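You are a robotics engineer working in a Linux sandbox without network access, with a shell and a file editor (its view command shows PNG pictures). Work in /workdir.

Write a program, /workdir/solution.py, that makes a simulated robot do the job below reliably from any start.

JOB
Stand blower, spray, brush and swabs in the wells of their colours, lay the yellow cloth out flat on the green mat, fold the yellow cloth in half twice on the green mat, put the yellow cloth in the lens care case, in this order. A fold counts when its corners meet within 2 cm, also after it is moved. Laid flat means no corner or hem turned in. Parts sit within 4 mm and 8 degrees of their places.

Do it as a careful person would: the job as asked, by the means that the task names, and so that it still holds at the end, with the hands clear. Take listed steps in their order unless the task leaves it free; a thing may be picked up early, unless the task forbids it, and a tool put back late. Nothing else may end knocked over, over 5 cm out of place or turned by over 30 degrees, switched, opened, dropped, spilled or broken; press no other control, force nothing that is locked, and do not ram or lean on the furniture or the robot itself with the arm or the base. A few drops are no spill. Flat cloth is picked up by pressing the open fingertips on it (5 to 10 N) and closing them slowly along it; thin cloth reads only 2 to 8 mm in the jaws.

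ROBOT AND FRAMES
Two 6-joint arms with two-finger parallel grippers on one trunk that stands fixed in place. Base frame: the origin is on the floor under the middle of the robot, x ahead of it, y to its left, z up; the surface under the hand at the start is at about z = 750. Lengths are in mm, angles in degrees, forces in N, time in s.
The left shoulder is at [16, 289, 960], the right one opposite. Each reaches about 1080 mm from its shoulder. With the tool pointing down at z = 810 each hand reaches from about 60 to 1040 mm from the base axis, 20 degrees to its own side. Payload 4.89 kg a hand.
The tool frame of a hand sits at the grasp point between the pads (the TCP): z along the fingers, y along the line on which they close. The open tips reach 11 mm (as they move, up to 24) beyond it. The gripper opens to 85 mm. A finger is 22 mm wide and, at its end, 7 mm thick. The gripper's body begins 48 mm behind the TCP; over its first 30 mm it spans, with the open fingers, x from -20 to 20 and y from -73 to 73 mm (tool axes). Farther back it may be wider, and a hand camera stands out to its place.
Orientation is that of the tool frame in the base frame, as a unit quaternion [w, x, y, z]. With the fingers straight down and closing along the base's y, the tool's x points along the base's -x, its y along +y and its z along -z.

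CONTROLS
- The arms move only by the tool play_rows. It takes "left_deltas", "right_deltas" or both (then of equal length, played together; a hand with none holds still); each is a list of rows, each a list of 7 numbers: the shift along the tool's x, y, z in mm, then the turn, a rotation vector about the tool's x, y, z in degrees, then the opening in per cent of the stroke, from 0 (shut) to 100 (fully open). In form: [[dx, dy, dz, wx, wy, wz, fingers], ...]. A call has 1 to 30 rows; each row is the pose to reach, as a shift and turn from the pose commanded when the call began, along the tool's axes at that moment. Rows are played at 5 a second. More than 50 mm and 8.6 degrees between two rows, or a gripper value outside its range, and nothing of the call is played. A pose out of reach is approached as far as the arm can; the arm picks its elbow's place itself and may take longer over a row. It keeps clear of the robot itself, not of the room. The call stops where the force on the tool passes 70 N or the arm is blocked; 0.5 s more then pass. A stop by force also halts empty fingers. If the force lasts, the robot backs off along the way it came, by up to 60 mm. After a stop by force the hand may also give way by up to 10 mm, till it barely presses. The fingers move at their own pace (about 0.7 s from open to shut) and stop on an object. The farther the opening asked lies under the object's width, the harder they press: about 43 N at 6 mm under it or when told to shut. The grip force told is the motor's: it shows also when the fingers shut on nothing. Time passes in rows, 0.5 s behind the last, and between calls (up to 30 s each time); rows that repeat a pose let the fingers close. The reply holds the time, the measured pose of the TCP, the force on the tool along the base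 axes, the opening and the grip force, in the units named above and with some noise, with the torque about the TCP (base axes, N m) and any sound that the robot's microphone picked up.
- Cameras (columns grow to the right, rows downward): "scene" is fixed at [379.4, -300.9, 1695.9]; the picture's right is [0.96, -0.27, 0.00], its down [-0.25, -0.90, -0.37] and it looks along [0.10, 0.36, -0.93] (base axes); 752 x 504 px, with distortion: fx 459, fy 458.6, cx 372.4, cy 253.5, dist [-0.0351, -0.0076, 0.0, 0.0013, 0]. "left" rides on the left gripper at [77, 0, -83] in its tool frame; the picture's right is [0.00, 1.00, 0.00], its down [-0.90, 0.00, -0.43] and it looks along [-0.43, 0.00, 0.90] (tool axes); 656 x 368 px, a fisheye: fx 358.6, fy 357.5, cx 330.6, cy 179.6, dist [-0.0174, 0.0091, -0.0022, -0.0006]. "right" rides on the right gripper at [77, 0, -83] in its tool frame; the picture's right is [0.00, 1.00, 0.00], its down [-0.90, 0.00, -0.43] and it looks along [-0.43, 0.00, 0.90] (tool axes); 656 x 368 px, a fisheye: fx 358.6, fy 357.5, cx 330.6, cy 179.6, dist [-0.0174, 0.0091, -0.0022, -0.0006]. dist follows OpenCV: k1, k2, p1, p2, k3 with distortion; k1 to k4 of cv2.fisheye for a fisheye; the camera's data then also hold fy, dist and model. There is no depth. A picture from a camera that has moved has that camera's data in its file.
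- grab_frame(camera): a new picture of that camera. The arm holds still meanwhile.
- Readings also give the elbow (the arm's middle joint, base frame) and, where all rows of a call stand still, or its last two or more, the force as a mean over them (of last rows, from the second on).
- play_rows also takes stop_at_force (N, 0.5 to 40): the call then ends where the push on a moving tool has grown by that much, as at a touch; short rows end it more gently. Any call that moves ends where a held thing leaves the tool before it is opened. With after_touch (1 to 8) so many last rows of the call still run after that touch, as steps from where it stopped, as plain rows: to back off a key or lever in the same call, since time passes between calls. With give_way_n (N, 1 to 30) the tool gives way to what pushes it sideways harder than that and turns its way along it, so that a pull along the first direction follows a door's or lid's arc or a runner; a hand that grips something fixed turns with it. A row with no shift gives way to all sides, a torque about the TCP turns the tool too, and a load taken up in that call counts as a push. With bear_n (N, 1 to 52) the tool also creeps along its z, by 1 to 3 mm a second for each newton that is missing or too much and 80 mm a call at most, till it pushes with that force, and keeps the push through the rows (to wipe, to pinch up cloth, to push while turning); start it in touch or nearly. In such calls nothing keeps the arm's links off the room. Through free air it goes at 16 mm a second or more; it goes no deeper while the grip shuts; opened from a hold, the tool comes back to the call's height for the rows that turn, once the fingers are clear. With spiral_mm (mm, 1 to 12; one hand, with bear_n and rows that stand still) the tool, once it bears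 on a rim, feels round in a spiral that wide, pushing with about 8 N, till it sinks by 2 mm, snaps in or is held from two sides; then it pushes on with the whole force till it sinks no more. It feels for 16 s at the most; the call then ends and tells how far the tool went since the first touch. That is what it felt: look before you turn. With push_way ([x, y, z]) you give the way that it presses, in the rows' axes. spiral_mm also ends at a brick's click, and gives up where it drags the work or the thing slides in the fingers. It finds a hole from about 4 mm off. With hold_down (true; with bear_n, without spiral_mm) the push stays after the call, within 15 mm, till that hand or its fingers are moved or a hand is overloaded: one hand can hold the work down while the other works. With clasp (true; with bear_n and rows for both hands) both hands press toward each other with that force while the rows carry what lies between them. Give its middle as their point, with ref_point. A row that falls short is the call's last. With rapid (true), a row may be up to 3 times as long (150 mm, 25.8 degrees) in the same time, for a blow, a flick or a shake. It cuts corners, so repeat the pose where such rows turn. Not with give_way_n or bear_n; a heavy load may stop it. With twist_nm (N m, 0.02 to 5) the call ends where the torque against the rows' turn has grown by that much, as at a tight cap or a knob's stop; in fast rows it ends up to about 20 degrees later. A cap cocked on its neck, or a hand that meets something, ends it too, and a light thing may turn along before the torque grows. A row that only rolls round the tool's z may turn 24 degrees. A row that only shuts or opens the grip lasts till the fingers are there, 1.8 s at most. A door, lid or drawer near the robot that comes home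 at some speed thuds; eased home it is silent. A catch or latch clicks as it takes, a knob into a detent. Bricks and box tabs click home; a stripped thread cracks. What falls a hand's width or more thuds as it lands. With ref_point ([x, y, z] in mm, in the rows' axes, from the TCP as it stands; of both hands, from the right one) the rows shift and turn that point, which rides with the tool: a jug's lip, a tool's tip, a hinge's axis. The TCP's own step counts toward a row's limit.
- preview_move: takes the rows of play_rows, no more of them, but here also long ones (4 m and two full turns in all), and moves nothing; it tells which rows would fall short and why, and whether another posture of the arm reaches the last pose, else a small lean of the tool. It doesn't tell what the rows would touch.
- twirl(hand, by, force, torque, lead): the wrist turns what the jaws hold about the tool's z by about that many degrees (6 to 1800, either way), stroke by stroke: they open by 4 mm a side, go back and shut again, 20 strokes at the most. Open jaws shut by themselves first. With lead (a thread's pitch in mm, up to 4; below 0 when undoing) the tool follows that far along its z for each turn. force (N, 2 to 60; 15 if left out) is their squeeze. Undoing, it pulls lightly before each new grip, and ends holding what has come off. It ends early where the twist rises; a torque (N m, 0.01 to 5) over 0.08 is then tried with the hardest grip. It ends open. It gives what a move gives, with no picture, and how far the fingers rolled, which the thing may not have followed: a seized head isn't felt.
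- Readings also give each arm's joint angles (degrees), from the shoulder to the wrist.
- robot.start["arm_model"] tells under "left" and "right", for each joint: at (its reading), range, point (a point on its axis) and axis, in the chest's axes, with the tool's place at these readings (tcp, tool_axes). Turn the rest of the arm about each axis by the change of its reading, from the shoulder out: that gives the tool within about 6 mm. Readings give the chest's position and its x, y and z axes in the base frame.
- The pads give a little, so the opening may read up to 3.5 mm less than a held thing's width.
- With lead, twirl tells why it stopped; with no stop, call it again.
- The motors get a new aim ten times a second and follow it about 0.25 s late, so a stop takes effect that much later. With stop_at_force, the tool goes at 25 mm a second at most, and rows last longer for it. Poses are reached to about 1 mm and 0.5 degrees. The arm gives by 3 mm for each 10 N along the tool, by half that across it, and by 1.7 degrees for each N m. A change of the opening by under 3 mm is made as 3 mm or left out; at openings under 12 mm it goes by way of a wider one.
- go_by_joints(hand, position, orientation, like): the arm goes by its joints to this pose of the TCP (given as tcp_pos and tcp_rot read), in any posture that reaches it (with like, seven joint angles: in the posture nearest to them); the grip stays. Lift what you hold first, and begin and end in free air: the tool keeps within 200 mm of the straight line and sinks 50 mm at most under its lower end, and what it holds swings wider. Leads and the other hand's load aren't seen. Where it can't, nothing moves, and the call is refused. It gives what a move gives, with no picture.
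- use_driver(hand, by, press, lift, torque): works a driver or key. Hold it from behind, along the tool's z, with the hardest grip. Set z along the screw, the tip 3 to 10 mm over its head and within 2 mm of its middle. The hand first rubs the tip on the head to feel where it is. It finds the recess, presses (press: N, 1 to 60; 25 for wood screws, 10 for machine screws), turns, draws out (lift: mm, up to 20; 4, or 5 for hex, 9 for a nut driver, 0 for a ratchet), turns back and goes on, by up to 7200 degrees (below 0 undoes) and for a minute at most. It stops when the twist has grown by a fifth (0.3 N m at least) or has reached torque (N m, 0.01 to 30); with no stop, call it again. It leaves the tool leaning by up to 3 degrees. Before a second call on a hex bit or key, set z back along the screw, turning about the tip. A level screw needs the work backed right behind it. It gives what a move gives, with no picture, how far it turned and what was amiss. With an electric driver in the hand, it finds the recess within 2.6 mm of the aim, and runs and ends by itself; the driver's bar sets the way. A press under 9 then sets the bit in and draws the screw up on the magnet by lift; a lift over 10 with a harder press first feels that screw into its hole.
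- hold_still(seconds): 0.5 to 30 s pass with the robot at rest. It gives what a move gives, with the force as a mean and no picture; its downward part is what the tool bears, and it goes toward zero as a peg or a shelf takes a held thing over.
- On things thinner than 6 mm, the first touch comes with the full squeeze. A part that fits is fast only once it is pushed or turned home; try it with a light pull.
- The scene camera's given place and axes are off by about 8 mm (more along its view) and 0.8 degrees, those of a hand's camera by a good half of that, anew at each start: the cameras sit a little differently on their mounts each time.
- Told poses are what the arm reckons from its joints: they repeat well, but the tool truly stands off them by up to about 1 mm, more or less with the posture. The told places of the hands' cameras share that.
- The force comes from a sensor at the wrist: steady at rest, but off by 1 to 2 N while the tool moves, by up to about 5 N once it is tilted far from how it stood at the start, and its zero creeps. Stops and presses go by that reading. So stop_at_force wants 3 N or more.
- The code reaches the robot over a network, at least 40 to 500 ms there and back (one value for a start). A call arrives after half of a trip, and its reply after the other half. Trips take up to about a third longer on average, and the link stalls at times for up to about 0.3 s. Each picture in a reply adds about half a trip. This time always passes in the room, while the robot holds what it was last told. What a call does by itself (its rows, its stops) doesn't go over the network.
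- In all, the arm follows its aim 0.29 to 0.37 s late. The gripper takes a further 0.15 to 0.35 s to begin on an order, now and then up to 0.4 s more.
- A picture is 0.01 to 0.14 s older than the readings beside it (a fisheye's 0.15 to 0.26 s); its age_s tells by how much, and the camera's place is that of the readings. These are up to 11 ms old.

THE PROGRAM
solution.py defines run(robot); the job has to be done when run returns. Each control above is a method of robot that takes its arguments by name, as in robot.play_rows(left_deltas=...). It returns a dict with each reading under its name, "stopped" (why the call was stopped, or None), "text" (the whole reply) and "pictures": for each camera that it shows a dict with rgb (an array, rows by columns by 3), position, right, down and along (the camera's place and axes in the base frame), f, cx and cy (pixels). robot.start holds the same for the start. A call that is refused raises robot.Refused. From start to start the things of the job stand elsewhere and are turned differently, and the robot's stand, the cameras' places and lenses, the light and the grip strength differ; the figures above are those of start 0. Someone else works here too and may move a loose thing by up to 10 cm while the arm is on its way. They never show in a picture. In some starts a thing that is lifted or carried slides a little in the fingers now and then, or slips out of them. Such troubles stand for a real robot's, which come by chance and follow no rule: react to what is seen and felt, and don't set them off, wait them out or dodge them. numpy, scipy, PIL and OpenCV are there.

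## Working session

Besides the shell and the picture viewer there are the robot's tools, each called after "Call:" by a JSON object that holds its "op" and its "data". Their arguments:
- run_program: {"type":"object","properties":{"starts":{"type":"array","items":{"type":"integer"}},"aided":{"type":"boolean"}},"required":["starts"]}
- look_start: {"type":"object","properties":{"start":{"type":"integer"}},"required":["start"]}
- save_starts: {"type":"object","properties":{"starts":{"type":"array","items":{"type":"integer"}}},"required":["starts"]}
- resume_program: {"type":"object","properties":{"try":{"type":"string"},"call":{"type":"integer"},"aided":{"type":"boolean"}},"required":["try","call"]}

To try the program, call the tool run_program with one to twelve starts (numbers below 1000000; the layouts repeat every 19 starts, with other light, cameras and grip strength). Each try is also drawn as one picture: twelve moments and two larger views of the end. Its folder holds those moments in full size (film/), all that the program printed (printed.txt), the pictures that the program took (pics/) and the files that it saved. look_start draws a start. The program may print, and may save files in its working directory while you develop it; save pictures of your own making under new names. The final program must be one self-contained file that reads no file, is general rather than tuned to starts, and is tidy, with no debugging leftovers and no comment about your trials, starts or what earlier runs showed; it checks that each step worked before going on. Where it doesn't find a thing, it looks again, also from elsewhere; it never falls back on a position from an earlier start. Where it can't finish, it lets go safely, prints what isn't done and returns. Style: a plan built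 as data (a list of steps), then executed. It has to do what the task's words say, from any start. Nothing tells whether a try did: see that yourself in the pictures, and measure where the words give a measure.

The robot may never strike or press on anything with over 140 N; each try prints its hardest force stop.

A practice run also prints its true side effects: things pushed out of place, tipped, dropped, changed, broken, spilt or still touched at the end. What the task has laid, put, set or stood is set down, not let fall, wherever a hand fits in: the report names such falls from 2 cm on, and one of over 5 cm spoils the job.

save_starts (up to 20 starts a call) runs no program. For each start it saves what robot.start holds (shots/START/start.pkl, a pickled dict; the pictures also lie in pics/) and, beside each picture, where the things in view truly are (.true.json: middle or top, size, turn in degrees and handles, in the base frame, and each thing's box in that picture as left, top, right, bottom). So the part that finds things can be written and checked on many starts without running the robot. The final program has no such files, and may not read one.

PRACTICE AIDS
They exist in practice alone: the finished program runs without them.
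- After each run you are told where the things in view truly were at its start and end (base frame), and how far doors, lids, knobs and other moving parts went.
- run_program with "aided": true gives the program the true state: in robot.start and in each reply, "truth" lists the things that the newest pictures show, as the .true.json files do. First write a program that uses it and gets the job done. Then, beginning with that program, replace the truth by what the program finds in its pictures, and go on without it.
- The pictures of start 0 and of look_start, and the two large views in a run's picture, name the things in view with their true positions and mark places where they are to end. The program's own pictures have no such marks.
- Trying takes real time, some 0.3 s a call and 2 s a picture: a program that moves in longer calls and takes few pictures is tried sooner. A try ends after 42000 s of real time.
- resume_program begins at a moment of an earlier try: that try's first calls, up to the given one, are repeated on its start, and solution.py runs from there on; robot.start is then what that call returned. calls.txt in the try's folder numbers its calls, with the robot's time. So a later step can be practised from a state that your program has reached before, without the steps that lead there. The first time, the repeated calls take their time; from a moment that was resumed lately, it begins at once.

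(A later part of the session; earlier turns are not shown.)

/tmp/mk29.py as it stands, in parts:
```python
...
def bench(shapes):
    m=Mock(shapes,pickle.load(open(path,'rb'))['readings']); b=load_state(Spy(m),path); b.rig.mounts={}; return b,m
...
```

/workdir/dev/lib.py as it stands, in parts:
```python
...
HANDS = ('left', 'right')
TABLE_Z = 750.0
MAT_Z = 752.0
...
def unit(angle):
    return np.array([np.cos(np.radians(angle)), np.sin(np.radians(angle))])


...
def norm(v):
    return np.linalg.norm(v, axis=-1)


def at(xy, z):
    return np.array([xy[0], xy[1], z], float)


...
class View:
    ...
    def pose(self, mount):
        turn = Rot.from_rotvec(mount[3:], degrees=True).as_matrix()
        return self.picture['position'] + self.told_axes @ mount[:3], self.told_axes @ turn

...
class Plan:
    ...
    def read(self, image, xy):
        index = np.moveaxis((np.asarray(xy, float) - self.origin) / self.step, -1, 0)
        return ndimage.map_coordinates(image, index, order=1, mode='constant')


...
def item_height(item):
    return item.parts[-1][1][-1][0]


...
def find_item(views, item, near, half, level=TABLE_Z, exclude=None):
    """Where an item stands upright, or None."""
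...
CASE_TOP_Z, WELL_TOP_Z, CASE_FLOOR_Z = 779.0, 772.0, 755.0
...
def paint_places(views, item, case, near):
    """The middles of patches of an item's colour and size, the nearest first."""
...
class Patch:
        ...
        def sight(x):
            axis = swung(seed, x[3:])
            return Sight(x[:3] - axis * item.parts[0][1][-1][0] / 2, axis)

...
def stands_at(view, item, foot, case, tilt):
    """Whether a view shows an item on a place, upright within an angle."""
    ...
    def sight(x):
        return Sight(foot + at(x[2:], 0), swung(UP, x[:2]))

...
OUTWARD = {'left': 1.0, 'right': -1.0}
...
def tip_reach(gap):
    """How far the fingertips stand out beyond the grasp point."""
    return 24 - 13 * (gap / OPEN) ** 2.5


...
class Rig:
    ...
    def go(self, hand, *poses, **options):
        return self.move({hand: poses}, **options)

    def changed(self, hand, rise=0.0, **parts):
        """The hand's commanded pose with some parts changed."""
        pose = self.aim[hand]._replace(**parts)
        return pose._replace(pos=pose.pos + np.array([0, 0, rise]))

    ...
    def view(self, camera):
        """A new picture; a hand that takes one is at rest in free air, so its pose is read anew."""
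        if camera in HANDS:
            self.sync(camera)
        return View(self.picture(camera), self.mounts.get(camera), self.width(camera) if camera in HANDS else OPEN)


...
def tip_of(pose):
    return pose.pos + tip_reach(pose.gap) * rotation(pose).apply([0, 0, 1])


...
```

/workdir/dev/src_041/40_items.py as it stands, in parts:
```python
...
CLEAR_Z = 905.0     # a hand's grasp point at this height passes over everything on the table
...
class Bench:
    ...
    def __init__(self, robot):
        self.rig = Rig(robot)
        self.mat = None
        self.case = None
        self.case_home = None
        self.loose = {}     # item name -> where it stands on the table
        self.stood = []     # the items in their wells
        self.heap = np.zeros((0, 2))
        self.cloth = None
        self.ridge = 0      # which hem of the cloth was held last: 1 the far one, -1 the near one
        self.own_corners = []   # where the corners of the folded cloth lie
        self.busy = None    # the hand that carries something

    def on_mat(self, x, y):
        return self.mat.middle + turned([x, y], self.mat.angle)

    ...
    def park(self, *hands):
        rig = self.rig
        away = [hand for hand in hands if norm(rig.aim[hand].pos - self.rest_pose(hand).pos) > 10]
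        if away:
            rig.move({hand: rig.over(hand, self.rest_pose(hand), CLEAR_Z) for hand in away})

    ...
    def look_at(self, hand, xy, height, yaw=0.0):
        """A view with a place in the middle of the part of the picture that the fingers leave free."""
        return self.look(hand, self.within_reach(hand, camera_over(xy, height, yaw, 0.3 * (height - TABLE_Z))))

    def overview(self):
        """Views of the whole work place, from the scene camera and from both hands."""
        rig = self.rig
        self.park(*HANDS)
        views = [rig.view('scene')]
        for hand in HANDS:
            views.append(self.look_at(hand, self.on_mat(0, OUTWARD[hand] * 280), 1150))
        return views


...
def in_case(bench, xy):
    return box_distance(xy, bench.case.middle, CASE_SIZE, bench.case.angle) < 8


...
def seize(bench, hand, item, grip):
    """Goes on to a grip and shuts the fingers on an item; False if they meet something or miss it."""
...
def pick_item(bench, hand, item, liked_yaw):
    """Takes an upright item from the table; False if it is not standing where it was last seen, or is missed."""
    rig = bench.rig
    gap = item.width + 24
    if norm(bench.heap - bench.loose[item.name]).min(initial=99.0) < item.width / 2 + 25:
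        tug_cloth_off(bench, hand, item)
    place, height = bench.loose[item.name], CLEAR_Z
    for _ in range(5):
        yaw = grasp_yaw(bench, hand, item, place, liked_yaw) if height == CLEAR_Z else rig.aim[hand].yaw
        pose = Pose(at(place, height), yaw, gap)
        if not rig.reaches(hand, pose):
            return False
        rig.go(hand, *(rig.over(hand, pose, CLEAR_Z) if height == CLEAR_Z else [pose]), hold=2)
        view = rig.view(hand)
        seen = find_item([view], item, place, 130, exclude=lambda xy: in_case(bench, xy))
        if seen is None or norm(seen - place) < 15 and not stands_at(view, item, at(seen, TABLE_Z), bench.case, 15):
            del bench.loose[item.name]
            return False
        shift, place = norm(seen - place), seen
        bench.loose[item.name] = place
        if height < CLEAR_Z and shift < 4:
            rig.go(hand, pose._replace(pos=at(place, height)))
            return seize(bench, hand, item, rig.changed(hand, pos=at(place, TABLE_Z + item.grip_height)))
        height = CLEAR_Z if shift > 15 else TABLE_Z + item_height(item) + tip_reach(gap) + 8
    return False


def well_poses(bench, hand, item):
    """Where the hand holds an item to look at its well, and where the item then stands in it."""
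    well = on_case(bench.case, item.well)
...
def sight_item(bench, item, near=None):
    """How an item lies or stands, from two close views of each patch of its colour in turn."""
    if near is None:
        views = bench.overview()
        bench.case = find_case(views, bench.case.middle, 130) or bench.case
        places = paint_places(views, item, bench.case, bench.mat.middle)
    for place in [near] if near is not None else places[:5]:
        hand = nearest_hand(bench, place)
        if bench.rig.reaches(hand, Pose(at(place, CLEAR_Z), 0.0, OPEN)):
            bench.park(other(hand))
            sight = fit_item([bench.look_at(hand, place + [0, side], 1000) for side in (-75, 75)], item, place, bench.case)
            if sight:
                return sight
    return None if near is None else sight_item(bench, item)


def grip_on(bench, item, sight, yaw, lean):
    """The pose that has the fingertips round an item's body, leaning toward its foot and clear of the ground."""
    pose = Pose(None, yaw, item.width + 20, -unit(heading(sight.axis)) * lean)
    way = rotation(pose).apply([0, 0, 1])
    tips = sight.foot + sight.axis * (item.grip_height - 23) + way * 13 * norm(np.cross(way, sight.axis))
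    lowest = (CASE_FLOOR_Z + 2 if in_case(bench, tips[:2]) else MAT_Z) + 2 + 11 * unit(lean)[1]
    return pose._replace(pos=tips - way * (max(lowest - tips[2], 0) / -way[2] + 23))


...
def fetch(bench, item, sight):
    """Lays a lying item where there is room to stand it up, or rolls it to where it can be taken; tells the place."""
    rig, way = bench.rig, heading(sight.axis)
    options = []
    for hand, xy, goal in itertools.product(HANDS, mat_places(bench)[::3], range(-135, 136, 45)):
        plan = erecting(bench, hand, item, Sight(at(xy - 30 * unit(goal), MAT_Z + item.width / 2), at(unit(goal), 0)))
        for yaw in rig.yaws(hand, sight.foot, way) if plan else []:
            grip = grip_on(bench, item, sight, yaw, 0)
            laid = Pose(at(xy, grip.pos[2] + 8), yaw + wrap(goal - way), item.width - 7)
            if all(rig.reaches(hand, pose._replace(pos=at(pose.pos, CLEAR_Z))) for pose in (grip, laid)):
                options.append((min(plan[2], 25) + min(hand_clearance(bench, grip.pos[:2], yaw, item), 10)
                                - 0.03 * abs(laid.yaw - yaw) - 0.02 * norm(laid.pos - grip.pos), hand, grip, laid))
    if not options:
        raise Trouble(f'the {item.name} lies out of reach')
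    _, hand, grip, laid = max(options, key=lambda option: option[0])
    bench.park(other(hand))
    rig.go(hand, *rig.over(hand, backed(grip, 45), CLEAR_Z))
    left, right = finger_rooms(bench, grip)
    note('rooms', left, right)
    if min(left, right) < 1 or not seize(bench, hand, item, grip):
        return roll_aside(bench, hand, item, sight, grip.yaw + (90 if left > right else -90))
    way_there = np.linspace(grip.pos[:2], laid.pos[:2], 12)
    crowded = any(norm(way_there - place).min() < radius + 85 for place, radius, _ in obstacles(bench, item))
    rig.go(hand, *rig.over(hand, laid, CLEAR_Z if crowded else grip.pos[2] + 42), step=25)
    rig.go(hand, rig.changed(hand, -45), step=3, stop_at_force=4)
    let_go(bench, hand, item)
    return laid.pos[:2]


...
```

View /tmp/m.jpg

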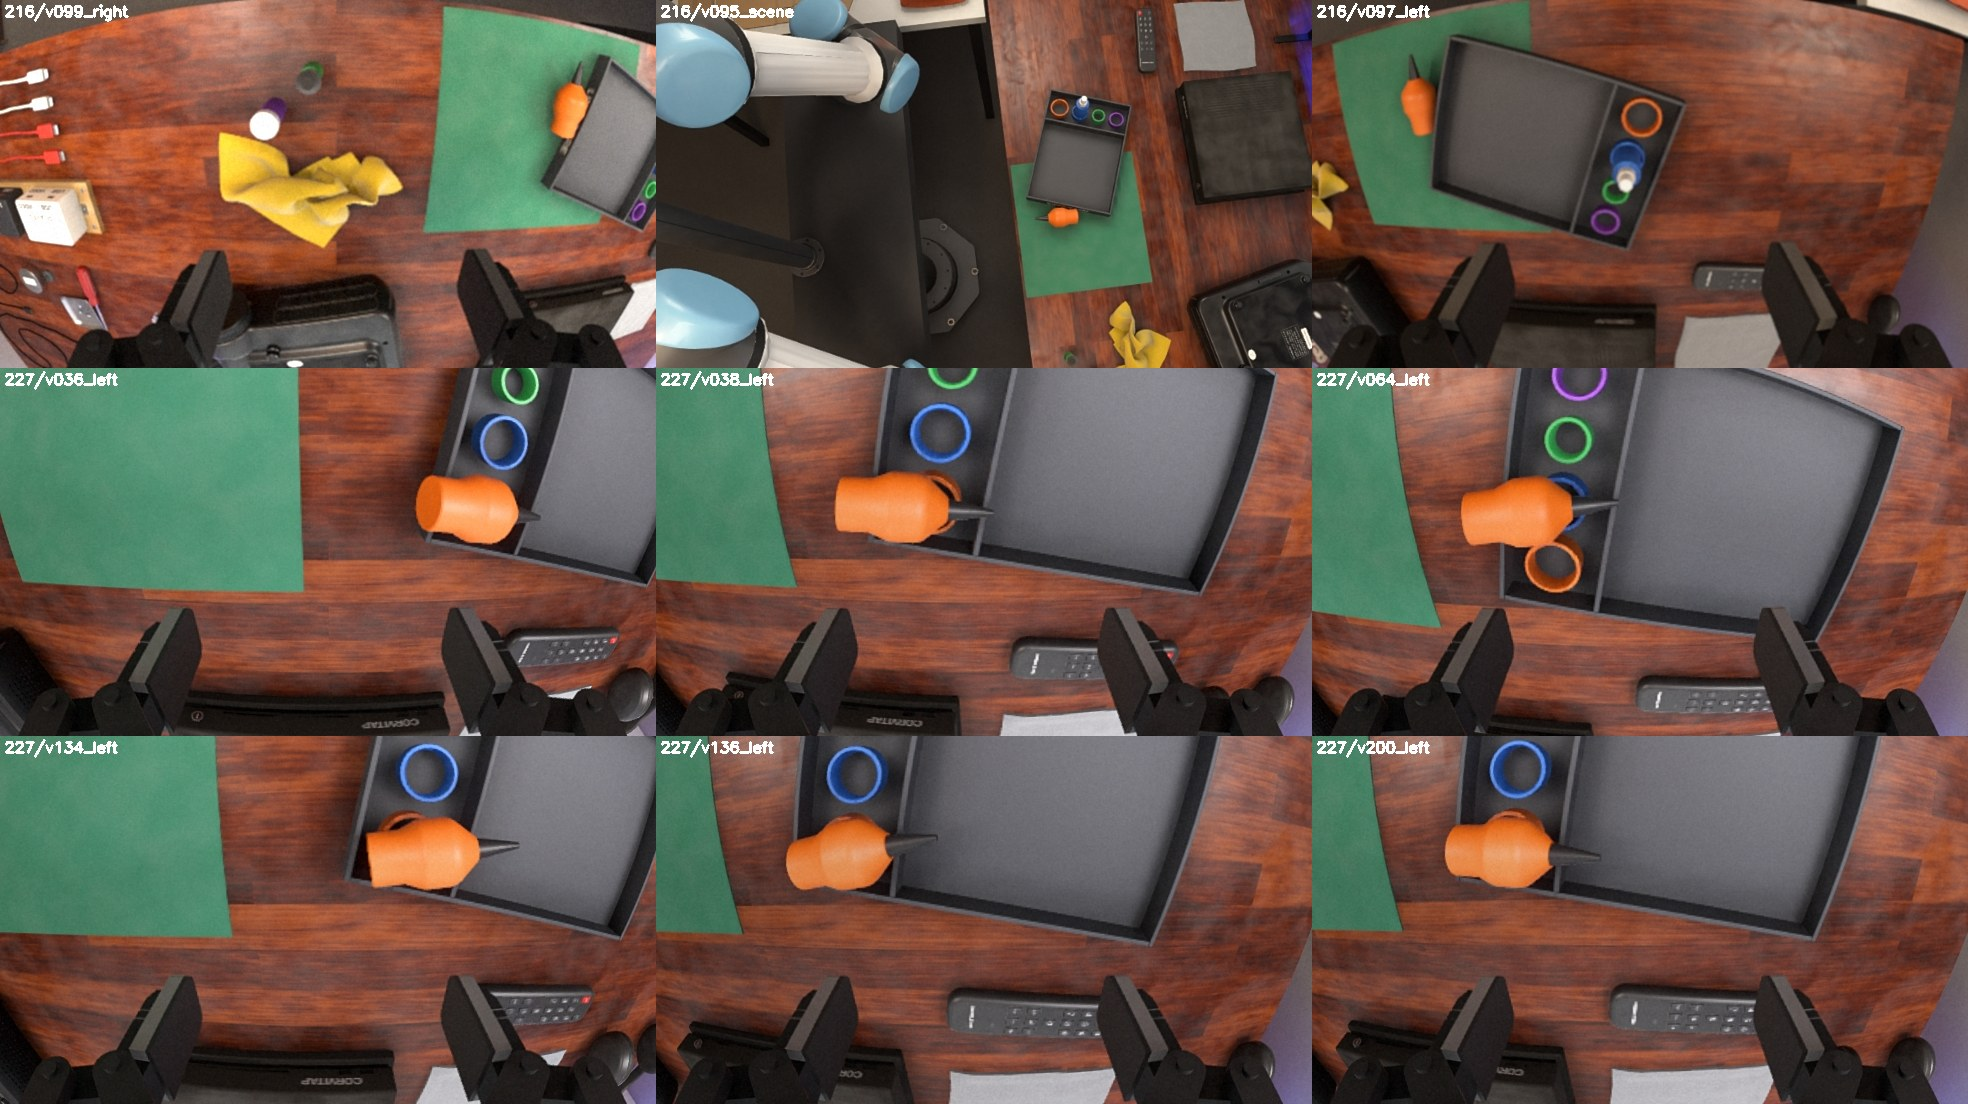

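```bash
cd /workdir; cp -r dev/src dev/src_042; python - <<'E'
import re
p='dev/src/40_items.py'; s=open(p).read()
s=s.replace('''        self.busy = None    # the hand that carries something
''','''        self.busy = None    # the hand that carries something
        self.outlooks = itertools.cycle([(0, 280), (-110, 400), (110, 170)])
''')
s=s.replace('''        """Views of the whole work place, from the scene camera and from both hands."""
        rig = self.rig
        self.park(*HANDS)
        views = [rig.view('scene')]
        for hand in HANDS:
            views.append(self.look_at(hand, self.on_mat(0, OUTWARD[hand] * 280), 1150))
        return views
''','''        """Views of the whole work place, from the scene camera and from both hands, each time from elsewhere."""
        ahead, aside = next(self.outlooks)
        self.park(*HANDS)
        return [self.rig.view('scene'), *[self.look_at(hand, self.on_mat(ahead, OUTWARD[hand] * aside), 1150) for hand in HANDS]]
''')
s=s.replace('''        places = paint_places(views, item, bench.case, bench.mat.middle)
    for place in [near] if near is not None else places[:5]:
''','''        places = paint_places(views, item, bench.case, bench.mat.middle)
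        upright = find_item(views[::2], item, bench.on_mat(0, -280), 300, exclude=lambda xy: in_case(bench, xy))
        places = places if upright is None else [upright, *[xy for xy in places if norm(xy - upright) > 45]]
    for place in [near] if near is not None else places[:5]:
''')
s=s.replace('''    lowest = (CASE_FLOOR_Z + 2 if in_case(bench, tips[:2]) else MAT_Z) + 2 + 11 * unit(lean)[1]
''','''    lowest = ground_under(bench, sight) + 2 + 11 * unit(lean)[1]
''')
s=s.replace('''def grip_on(bench, item, sight, yaw, lean):''','''def ground_under(bench, sight):
    """The level above which fingers stay round an item: the mat, the case's floor or, if it lies on them, the case's walls."""
    body = sight.foot + 32 * sight.axis
    if not in_case(bench, body[:2]):
        return MAT_Z
    return CASE_TOP_Z - 1 if body[2] > CASE_TOP_Z + 3 else CASE_FLOOR_Z + 2


def grip_on(bench, item, sight, yaw, lean):''')
s=s.replace('''    if min(left, right) < 1 or not seize(bench, hand, item, grip):
''','''    if min(left, right) < 1 and tip_of(grip)[2] < CASE_TOP_Z - 1 or not seize(bench, hand, item, grip):
''')
s=s.replace('''            rig.go(hand, pose._replace(pos=at(place, height)))
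            return seize(bench, hand, item, rig.changed(hand, pos=at(place, TABLE_Z + item.grip_height)))
        height = CLEAR_Z if shift > 15 else TABLE_Z + item_height(item) + tip_reach(gap) + 8
    return False
''','''            rig.go(hand, pose._replace(pos=at(place, height)))
            if seize(bench, hand, item, rig.changed(hand, pos=at(place, TABLE_Z + item.grip_height))):
                return True
            break
        height = CLEAR_Z if shift > 15 else TABLE_Z + item_height(item) + tip_reach(gap) + 8
    del bench.loose[item.name]
    return False
''')
s=s.replace('''        if seen is None or norm(seen - place) < 15 and not stands_at(view, item, at(seen, TABLE_Z), bench.case, 15):
            del bench.loose[item.name]
            return False
''','''        if seen is None or norm(seen - place) < 15 and not stands_at(view, item, at(seen, TABLE_Z), bench.case, 15):
            break
''')
open(p,'w').write(s)
E
diff dev/src_042/40_items.py dev/src/40_items.py | head -80
grep -hE "^\[[0-9]+ [0-9.|]+\] (item|stands) " runs/0{38,42}_start*/log.txt | awk '$1!="[11" && $3=="item"{print $4, $NF}' | sort -k1,1 -k2,2n | awk '{a[$1]=a[$1]" "$2} END{for(k in a) print k, substr(a[k],1,150)}'
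grep -hE "\] stands " runs/0{38,42}_start*/log.txt | awk '{print $5}' | sort -n | tail -25 | tr '\n' ' '
```

```text
23a24
>         self.outlooks = itertools.cycle([(0, 280), (-110, 400), (110, 170)])
58,59c59,60
<         """Views of the whole work place, from the scene camera and from both hands."""
<         rig = self.rig
---
>         """Views of the whole work place, from the scene camera and from both hands, each time from elsewhere."""
>         ahead, aside = next(self.outlooks)
61,64c62
<         views = [rig.view('scene')]
<         for hand in HANDS:
<             views.append(self.look_at(hand, self.on_mat(0, OUTWARD[hand] * 280), 1150))
<         return views
---
>         return [self.rig.view('scene'), *[self.look_at(hand, self.on_mat(ahead, OUTWARD[hand] * aside), 1150) for hand in HANDS]]
273,274c271
<             del bench.loose[item.name]
<             return False
---
>             break
279c276,278
<             return seize(bench, hand, item, rig.changed(hand, pos=at(place, TABLE_Z + item.grip_height)))
---
>             if seize(bench, hand, item, rig.changed(hand, pos=at(place, TABLE_Z + item.grip_height))):
>                 return True
>             break
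280a280
>     del bench.loose[item.name]
412a413,414
>         upright = find_item(views[::2], item, bench.on_mat(0, -280), 300, exclude=lambda xy: in_case(bench, xy))
>         places = places if upright is None else [upright, *[xy for xy in places if norm(xy - upright) > 45]]
422a425,432
> def ground_under(bench, sight):
>     """The level above which fingers stay round an item: the mat, the case's floor or, if it lies on them, the case's walls."""
>     body = sight.foot + 32 * sight.axis
>     if not in_case(bench, body[:2]):
>         return MAT_Z
>     return CASE_TOP_Z - 1 if body[2] > CASE_TOP_Z + 3 else CASE_FLOOR_Z + 2
> 
> 
428c438
<     lowest = (CASE_FLOOR_Z + 2 if in_case(bench, tips[:2]) else MAT_Z) + 2 + 11 * unit(lean)[1]
---
>     lowest = ground_under(bench, sight) + 2 + 11 * unit(lean)[1]
486c496
<     if min(left, right) < 1 or not seize(bench, hand, item, grip):
---
>     if min(left, right) < 1 and tip_of(grip)[2] < CASE_TOP_Z - 1 or not seize(bench, hand, item, grip):
swabs  0.78 0.8 0.8 0.81 0.81 0.82 0.84 0.85 0.85 0.86 0.86 0.86 0.87 0.87 0.87 0.87 0.88 0.88 0.88 0.89 0.89 0.89 0.89 0.89 0.89 0.89 0.9 0.9 0.9 0.9 0.9 0
spray  0.0 0.11 0.27 0.35 0.75 0.75 0.77 0.78 0.78 0.78 0.78 0.78 0.79 0.79 0.8 0.81 0.82 0.82 0.82 0.82 0.83 0.83 0.83 0.83 0.83 0.84 0.85 0.85 0.86 0.86 0
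blower  0.23 0.27 0.27 0.27 0.27 0.28 0.3 0.3 0.31 0.32 0.33 0.57 0.58 0.61 0.62 0.63 0.63 0.64 0.64 0.65 0.66 0.66 0.67 0.68 0.69 0.69 0.7 0.7 0.7 0.71 0.71
brush  0.73 0.75 0.76 0.77 0.78 0.81 0.81 0.81 0.82 0.82 0.82 0.82 0.83 0.83 0.84 0.84 0.84 0.85 0.85 0.85 0.86 0.86 0.86 0.87 0.87 0.87 0.87 0.87 0.87 0.87
2.89 2.91 2.92 2.96 3.01 3.02 3.08 3.22 3.25 3.46 3.51 3.62 3.64 3.7 3.75 4.06 9.22 10.15 10.8 11.12 11.39 13.4 13.62 14.5 15.85 
```

```bash
cd /workdir/runs; for s in 209 211 213 214 216 217 221 222 223 224 226; do echo "== $s"; awk '/STATE 6/{f=1} /DONE lay the|TROUBLE the yellow/{if(f){print; exit}} f' 042_start$s/log.txt | grep -E "TRUE seen|TAUT |DRAW left|DAB|MISHAP|DONE lay|TROUBLE|hems" | sed -E 's/TRUE seen \[\[.*\]\] open/open/; s/hems \[(\([^[]*)\[.*/hem \1/' | cut -c1-100 | awk '{printf "%s | ", $0} /open/{ }' | sed -E 's/\[[0-9]+ [0-9.]+\|([0-9]+)\] open/\n\1 open/g; s/\[[0-9]+ [0-9.]+\|[0-9]+\] //g' ; echo; done | cut -c1-200
```

```text
== 209

1328 open 0.39 top 800.0 sides [86.0, 137.0, 212.0, 119.0] | 
1662 open 0.5 top 784.0 sides [115.0, 142.0, 230.0, 152.0] | hem (1.72, 40, 0,  | TAUT 212.3 2.4 2.4 lay 0.5 | 
2122 open 0.92 top 770.0 sides [242.0, 204.0, 236.0, 233.0] | DRAW left [442.93 176.92] [-28.   -8.2] | 
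2247 open 0.98 top 767.0 sides [243.0, 229.0, 241.0, 241.0] | DAB [421.1 161.1 778.1] [ 0.2 -0.2  1.4] | DAB [654.3 -66.4 778.6] [-0.5 -0.6  3. ] | 
2452 open 0.98 top 767.0 sides [242.0, 236.0, 221.0, 241.0] | DRAW left [423.18 161.23] [-14.25   7.12] | 
2540 open 1.0 top 768.0 sides [246.0, 235.0, 241.0, 243.0] | hem (1.79, 0, 180,  | TAUT 214.81 2.4 2.4 lay 180.5 | 
2782 open 0.97 top 767.0 sides [231.0, 230.0, 245.0, 232.0] | DRAW left [636.13 165.53] [28.   5.5] | 
2863 open 1.0 top 761.0 sides [237.0, 242.0, 247.0, 245.0] | DRAW left [657.7  169.37] [15.22  1.66] | 
2922 open 1.0 top 761.0 sides [235.0, 244.0, 247.0, 243.0] | DONE lay the cloth out flat | 
== 211

1275 open 0.33 top 797.0 sides [93.0, 71.0, 167.0, 109.0] | 
1610 open 0.34 top 795.0 sides [160.0, 53.0, 182.0, 135.0] | hem (0.65, 63, 0,  | 
1924 open 0.35 top 796.0 sides [158.0, 44.0, 195.0, 148.0] | hem (0.76, -57, 0,  | TAUT 176.44 2.0 2.5 lay 0.0 | 
2452 open 0.97 top 768.0 sides [244.0, 243.0, 236.0, 214.0] | DRAW left [475.31 169.06] [-14.     1.94] | 
2557 open 0.99 top 766.0 sides [246.0, 245.0, 242.0, 230.0] | DRAW left [464.46 170.39] [-14.     0.61] | 
2634 open 1.0 top 766.0 sides [246.0, 248.0, 243.0, 228.0] | hem (2.07, -90, 0,  | TAUT 220.5 2.5 2.5 lay 0.0 | 
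2916 open 0.95 top 768.0 sides [243.0, 235.0, 239.0, 216.0] | DAB [500.1 -67.9 776.9] [-1.  -0.5  5.4] | 
2975 open 0.95 top 768.0 sides [243.0, 235.0, 243.0, 221.0] | DRAW left [495.   172.96] [-28.    -1.96] | 
3056 open 0.99 top 763.0 sides [245.0, 243.0, 246.0, 242.0] | DONE lay the cloth out flat | 
== 213

904 open 0.35 top 802.0 sides [85.0, 89.0, 180.0, 111.0] | 
1249 open 0.37 top 786.0 sides [106.0, 76.0, 139.0, 156.0] | hem (0.53, -49, 0,  | TAUT 193.61 8.4 2.7 lay 0.0 | 
1704 open 0.9 top 778.0 sides [243.0, 244.0, 193.0, 232.0] | hem (2.0, -15, 180,  | TAUT 219.6 2.3 2.3 lay 180.0 | 
2037 open 0.94 top 768.0 sides [231.0, 246.0, 231.0, 230.0] | hem (1.96, 1, 0,  | TAUT 207.81 2.3 2.3 lay 0.0 | 
2432 open 0.98 top 766.0 sides [242.0, 246.0, 234.0, 235.0] | DRAW left [375.18 200.76] [-15.51   7.76] | 
2559 open 0.99 top 764.0 sides [247.0, 238.0, 245.0, 242.0] | DONE lay the cloth out flat | 
== 214

1451 open 0.38 top 798.0 sides [97.0, 128.0, 168.0, 142.0] | 
1727 open 0.51 top 785.0 sides [154.0, 59.0, 151.0, 150.0] | hem (1.13, -1, 180,  | TAUT 161.3 2.4 2.4 lay 180.0 | 
2156 open 0.67 top 778.0 sides [190.0, 236.0, 93.0, 172.0] | hem (1.67, 88, 0,  | TAUT 202.5 2.4 2.9 lay 0.0 | 
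2641 open 0.95 top 768.0 sides [229.0, 239.0, 230.0, 245.0] | DRAW left [547.01 146.96] [-28.  14.] | 
2718 open 1.0 top 759.0 sides [245.0, 242.0, 245.0, 247.0] | DONE lay the cloth out flat | 
== 216

1743 open 0.35 top 810.0 sides [94.0, 136.0, 207.0, 121.0] | 
2108 open 0.36 top 804.0 sides [119.0, 88.0, 208.0, 120.0] | hem (1.18, 52, 0,  | TAUT 202.52 2.4 2.4 lay 0.0 | MISHAP stopped in row 24 (left hand): the force on the tool passed its limit at 108 | 
2817 open 0.33 top 821.0 sides [137.0, 153.0, 81.0, 83.0] | hem (0.38, -80, 0,  | TAUT 232.51 7.2 2.4 lay 0.0 | 
3184 open 0.66 top 776.0 sides [134.0, 231.0, 204.0, 161.0] | hem (1.92, 20, 180,  | TAUT 208.2 2.4 2.4 lay 180.0 | 
3560 open 0.91 top 775.0 sides [233.0, 228.0, 214.0, 202.0] | hem (1.22, -1, 180,  | TAUT 212.1 2.4 2.4 lay 180.0 | 
3834 open 0.92 top 769.0 sides [231.0, 233.0, 225.0, 202.0] | hem (1.3, 0, 180,  | TAUT 219.61 2.4 2.4 lay 180.0 | 
4145 open 0.92 top 770.0 sides [228.0, 240.0, 228.0, 203.0] | hem (1.19, -2, 180,  | TAUT 222.01 2.4 2.4 lay 180.0 | 
4475 open 0.92 top 769.0 sides [230.0, 241.0, 226.0, 204.0] | DAB [ 638.2 -112.2  777.1] [-1.5 -0.2  6.8] | 
4550 open 0.93 top 769.0 sides [230.0, 241.0, 231.0, 212.0] | hem (1.39, 85, 0,  | TAUT 208.12 1.9 1.9 lay 0.0 | 
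4964 open 0.96 top 777.0 sides [242.0, 235.0, 219.0, 230.0] | DRAW left [446.85 133.82] [-28.   -13.95] | TROUBLE the yellow cloth does not lie flat Traceback (most recent call last): | 
== 217

1092 open 0.37 top 803.0 sides [88.0, 136.0, 212.0, 110.0] | 
1450 open 0.42 top 786.0 sides [113.0, 128.0, 186.0, 171.0] | hem (0.89, 55, 0,  | TAUT 177.51 2.0 2.3 lay 0.0 | 
1983 open 0.92 top 768.0 sides [241.0, 211.0, 199.0, 212.0] | DRAW left [374.54 158.48] [-14.26   7.13] | 
2104 open 0.96 top 776.0 sides [242.0, 237.0, 199.0, 223.0] | DRAW left [363.73 163.44] [-14.     4.97] | 
2246 open 0.98 top 774.0 sides [245.0, 243.0, 209.0, 227.0] | hem (1.96, 88, 0,  | TAUT 219.41 2.0 1.7 lay 0.0 | 
2661 open 0.97 top 766.0 sides [248.0, 243.0, 234.0, 242.0] | DRAW left [393.51 165.14] [-28.     3.26] | 
2753 open 0.99 top 762.0 sides [249.0, 245.0, 240.0, 239.0] | DRAW left [367.02 164.5 ] [-14.    3.9] | 
2827 open 0.99 top 761.0 sides [249.0, 246.0, 242.0, 246.0] | DONE lay the cloth out flat | 
== 221

1614 open 0.34 top 795.0 sides [94.0, 110.0, 168.0, 138.0] | 
1992 open 0.43 top 784.0 sides [156.0, 29.0, 156.0, 176.0] | hem (0.51, -8, 180,  | TAUT 148.2 2.7 2.4 lay 180.0 | 
2597 open 0.77 top 779.0 sides [174.0, 231.0, 196.0, 164.0] | hem (1.71, 88, 0,  | TAUT 196.3 2.4 2.4 lay 0.0 | 
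2935 open 0.95 top 768.0 sides [241.0, 233.0, 231.0, 240.0] | DRAW left [449.14 203.72] [-28.  14.] | 
3027 open 1.0 top 766.0 sides [239.0, 241.0, 245.0, 246.0] | DAB [430.6 -23.  776.6] [-1.6 -0.9  7.3] | 
3100 open 0.98 top 767.0 sides [224.0, 237.0, 242.0, 242.0] | DRAW left [419.   208.59] [-14.   7.] | 
3210 open 0.97 top 768.0 sides [233.0, 243.0, 246.0, 238.0] | DONE lay the cloth out flat | 
== 222

1989 open 0.37 top 796.0 sides [93.0, 150.0, 200.0, 141.0] | 
2397 open 0.43 top 797.0 sides [153.0, 77.0, 205.0, 180.0] | hem (1.24, -45, 0,  | TAUT 146.2 2.4 2.4 lay 0.0 | 
2827 open 0.82 top 777.0 sides [207.0, 209.0, 241.0, 177.0] | hem (1.83, 84, 0,  | TAUT 211.3 2.4 1.9 lay 0.0 | 
3163 open 0.98 top 767.0 sides [244.0, 235.0, 227.0, 234.0] | DRAW left [549.38 196.96] [-28. -14.] | 
3243 open 0.98 top 764.0 sides [239.0, 244.0, 232.0, 241.0] | DAB [764.8 171.8 778.8] [-0.8  0.   4.5] | 
3331 open 1.0 top 762.0 sides [246.0, 245.0, 234.0, 234.0] | DRAW left [545.85 202.61] [-28. -14.] | 
3426 open 1.0 top 761.0 sides [244.0, 246.0, 238.0, 240.0] | hem (1.9, 1, 180,  | TAUT 214.91 2.4 1.6 lay 180.0 | 
3763 open 0.98 top 768.0 sides [233.0, 236.0, 237.0, 216.0] | DAB [737.  160.8 778.8] [-0.4  0.2  3.4] | 
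3829 open 0.99 top 764.0 sides [238.0, 240.0, 234.0, 225.0] | hem (1.87, 88, 0,  | TAUT 212.41 2.4 2.4 lay 0.0 | 
4110 open 0.95 top 771.0 sides [231.0, 230.0, 230.0, 235.0] | DAB [533.9 145.9 777.5] [-2.1  0.9  7.6] | TROUBLE the yellow cloth does not lie flat Traceback (most recent call last): | 
== 223

1233 open 0.32 top 797.0 sides [95.0, 104.0, 166.0, 135.0] | 
1648 open 0.46 top 786.0 sides [158.0, 26.0, 155.0, 182.0] | hem (0.86, -38, 0,  | TAUT 160.21 2.8 2.3 lay 0.0 | 
2186 open 0.72 top 779.0 sides [154.0, 213.0, 161.0, 159.0] | hem (1.6, 87, 0,  | TAUT 172.91 2.1 2.3 lay 0.0 | 
2600 open 0.79 top 775.0 sides [168.0, 234.0, 213.0, 190.0] | hem (1.91, 90, 0,  | TAUT 205.12 1.6 2.3 lay 0.0 | 
2910 open 0.96 top 768.0 sides [231.0, 233.0, 246.0, 246.0] | DRAW left [379.49 104.79] [-16.86   8.43] | 
2993 open 1.0 top 760.0 sides [241.0, 237.0, 248.0, 243.0] | DRAW left [366.24 109.68] [-14.   7.] | 
3058 open 1.0 top 760.0 sides [241.0, 236.0, 248.0, 245.0] | DAB [ 606.1 -117.4  777. ] [-1.7 -1.1  5.8] | 
3118 open 1.0 top 760.0 sides [243.0, 236.0, 248.0, 245.0] | DONE lay the cloth out flat | 
== 224

1013 open 0.39 top 799.0 sides [89.0, 134.0, 189.0, 133.0] | 
1394 open 0.42 top 796.0 sides [91.0, 133.0, 190.0, 165.0] | hem (0.92, 56, 0,  | TAUT 182.42 2.5 2.5 lay 0.0 | 
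1931 open 0.93 top 768.0 sides [240.0, 238.0, 213.0, 223.0] | DRAW left [396.05 134.34] [-28. -14.] | 
2056 open 0.99 top 767.0 sides [239.0, 245.0, 226.0, 243.0] | DRAW left [368.15 121.41] [-14.    -2.41] | MISHAP stopped in row 3 (right hand): the held thing left the tool; the commanded p | 
2271 open 0.94 top 787.0 sides [209.0, 245.0, 238.0, 236.0] | hem (2.17, 88, 0,  | TAUT 216.41 2.5 2.5 lay 0.0 | 
2679 open 0.97 top 768.0 sides [234.0, 238.0, 240.0, 242.0] | DRAW left [398.39 112.57] [-28.     6.43] | 
2779 open 1.0 top 761.0 sides [241.0, 239.0, 243.0, 246.0] | DRAW left [377.04 119.49] [-15.04  -0.49] | 
2870 open 1.0 top 761.0 sides [243.0, 241.0, 243.0, 245.0] | DONE lay the cloth out flat | 
== 226

1002 open 0.43 top 797.0 sides [88.0, 152.0, 213.0, 131.0] | 
1410 open 0.44 top 794.0 sides [47.0, 186.0, 157.0, 177.0] | hem (1.34, 52, 0,  | 
1667 open 0.44 top 795.0 sides [46.0, 176.0, 152.0, 176.0] | hem (0.37, -44, 0,  | TAUT 150.2 2.8 7.2 lay 0.5 | 
2129 open 0.55 top 784.0 sides [82.0, 195.0, 144.0, 163.0] | hem (1.19, 20, 180,  | TAUT 212.6 2.4 2.4 lay 180.5 | 
2592 open 0.96 top 768.0 sides [232.0, 236.0, 233.0, 225.0] | DAB [552.6 110.1 778. ] [-0.3  0.3  4.5] | 
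2682 open 0.96 top 768.0 sides [225.0, 229.0, 242.0, 216.0] | hem (1.36, 89, 0,  | TAUT 210.8 2.4 2.0 lay 0.5 | 
2958 open 0.97 top 770.0 sides [238.0, 225.0, 243.0, 232.0] | DAB [ 597.3 -121.9  777.5] [-0.2 -0.4  4.9] | 
3030 open 0.97 top 769.0 sides [234.0, 220.0, 243.0, 233.0] | hem (1.36, 0, 0,  | TAUT 219.31 2.4 2.4 lay 0.5 | 
3283 open 0.96 top 768.0 sides [240.0, 225.0, 243.0, 231.0] | DAB [ 600.4 -122.6  777.8] [-0.2 -0.8  4.4] | 
3368 open 0.98 top 766.0 sides [234.0, 222.0, 245.0, 234.0] | hem (1.45, 0, 0,  | TAUT 217.51 2.4 2.4 lay 0.5 | TROUBLE the yellow cloth does not lie flat Traceback (most recent call last): | 
```

```bash
cd /workdir/dev; wc -l src/*.py devhooks.py; cat mk.sh; cat devhooks.py
```

```text
   219 src/10_camera.py
   541 src/20_vision.py
   183 src/30_motion.py
   624 src/40_items.py
   692 src/50_cloth.py
    56 src/90_main.py
    70 devhooks.py
  2385 total
#!/bin/bash
cd /workdir/dev; cat src/*.py devhooks.py > lib.py
if [ $# -gt 0 ]; then cat lib.py "$@" > ../solution.py; fi


# ---- dev hooks
import os, pickle, time, traceback
np.set_printoptions(precision=2, suppress=True, linewidth=250, legacy='1.25')
T0 = time.time()
DEV = {'calls': 0, 't': 0, 'log': None, 'truth': None}
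def note(*a):
    if DEV['log']: print(f"[{DEV['calls']} {DEV['t']:.1f}|{time.time()-T0:.0f}]", *[round(float(x), 2) if isinstance(x, (float, np.floating)) else x for x in a], file=DEV['log'], flush=True)
class Spy:
    def __init__(s, r): s.r = r; s.start = r.start; s.Refused = r.Refused; DEV['log'] = open('log.txt', 'w'); DEV['truth'] = r.start.get('truth')
    def __getattr__(s, n):
        def f(**k):
            rep = getattr(s.r, n)(**k); DEV['calls'] += 1; DEV['t'] = rep.get('time_s', DEV['t'])
            if 'truth' in rep: DEV['truth'] = rep['truth']
            return rep
        return f
_view = Rig.view
def _spyview(s, camera):
    v = _view(s, camera); note('view', camera)
    pickle.dump({'pic': dict(v.picture), 'mount': s.mounts.get(camera), 'gap': s.width(camera) if camera in HANDS else 85., 'aim': {h: tuple(s.aim[h]) for h in HANDS}, 'truth': DEV['truth']}, open(f"v{DEV['calls']:03d}_{camera}.pkl", 'wb'))
    return v
Rig.view = _spyview
def truth(name, top=False):
    for t in DEV['truth'] or []:
        if t['name'] == name and ('top' in t) == top: return t
def ct(tag=''):
    t = truth('yellow cloth')
    if t is None: return None
    oc = np.array(t['own_corners']); note('TRUE', tag, oc.astype(int).tolist(), 'open', t['lies_open'], 'top', t['top_z'], 'sides', norm(oc - np.roll(oc, -1, 0)).round().tolist()); return oc
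def save_state(b, tag):
    d = {k: v for k, v in b.__dict__.items() if k != 'rig'}
    d = {k: (('Spot', tuple(v)) if isinstance(v, Spot) else ('Cloth', tuple(v._replace(corners=[tuple(c) for c in v.corners]))) if isinstance(v, Cloth) else [i.name for i in v] if k == 'stood' else v) for k, v in d.items()}
    pickle.dump({'bench': d, 'mounts': b.rig.mounts, 'aim': {h: tuple(b.rig.aim[h]) for h in HANDS}, 'shoulder': b.rig.shoulder, 'readings': {k: v for k, v in b.rig.readings.items() if k != 'pictures'}}, open(f"state_{tag}.pkl", 'wb')); note('STATE', tag)
def load_state(robot, path):
    d = pickle.load(open(path, 'rb')); r = robot.start
    robot.start = {**d['readings'], **r}
    b = Bench(robot)
    for k, v in d['bench'].items():
        setattr(b, k, Spot(*v[1]) if isinstance(v, tuple) and str(v[0]) == 'Spot' else Cloth(*v[1])._replace(corners=[Corner(*c) for c in v[1][1]]) if isinstance(v, tuple) and str(v[0]) == 'Cloth' else [i for i in ITEMS if i.name in v] if k == 'stood' else v)
    b.rig.mounts = d['mounts']; b.rig.aim = {h: Pose(*d['aim'][h]) for h in HANDS}
    return b
START = int(os.getcwd().split('start')[-1].split('_')[0]) if 'start' in os.getcwd() else -1
def note_cloth(c):
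    oc = ct('seen')
    note('outline', 'area', c.area / CLOTH_SIDE**2, c.middle, c.size, c.angle, [(k.tip.astype(int).tolist(), int(k.angle), round(float(k.rise), 1), -1 if oc is None else int(norm(oc[:, :2] - k.tip).min())) for k in c.corners])
def spy(rig, h):
    aim = rig.aim[h]; rig.view(h); rig.aim[h] = aim
V = dict(tol2=22, flip=3, peer=False, fold2=((15, 5), (17, 3), (14, 7), (19, 1)), regrip=(18, 16.0))
def peek(b, tag):
    b.rig.view('scene'); return ct(tag)
def gaps(oc):
    if oc is None: return None
    return [int(round(norm(oc[i] - oc[j]))) for i, j in itertools.combinations(range(4), 2)]
def inspect(b, spots, tag, level=MAT_Z):
    """spots: hand -> (xy, yaw)"""
    rig = b.rig
    for h in HANDS:
        if h not in spots: b.park(h)
    for back, height in ((110, 150), (45, 170)):
        rig.move({h: rig.over(h, camera_over(xy, level + height, yaw, back), 850) for h, (xy, yaw) in spots.items()}, hold=2)
        for h in spots: rig.view(h); note('INSPECT', tag, h, xy_list(spots[h][0]))
def xy_list(p): return [round(float(x), 1) for x in p]

def peer(b, level=MAT_Z):
    if not V['peer']: return
    rig = b.rig; xy = b.own_corners[0]; b.park('left')
    for yaw in (0, 90):
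        pose = camera_over(xy, level + 135, yaw, 125)
        if rig.reaches('right', pose): rig.go('right', *rig.over('right', pose, 830), hold=2); rig.view('right'); note('PEER', xy_list(xy), yaw)
```

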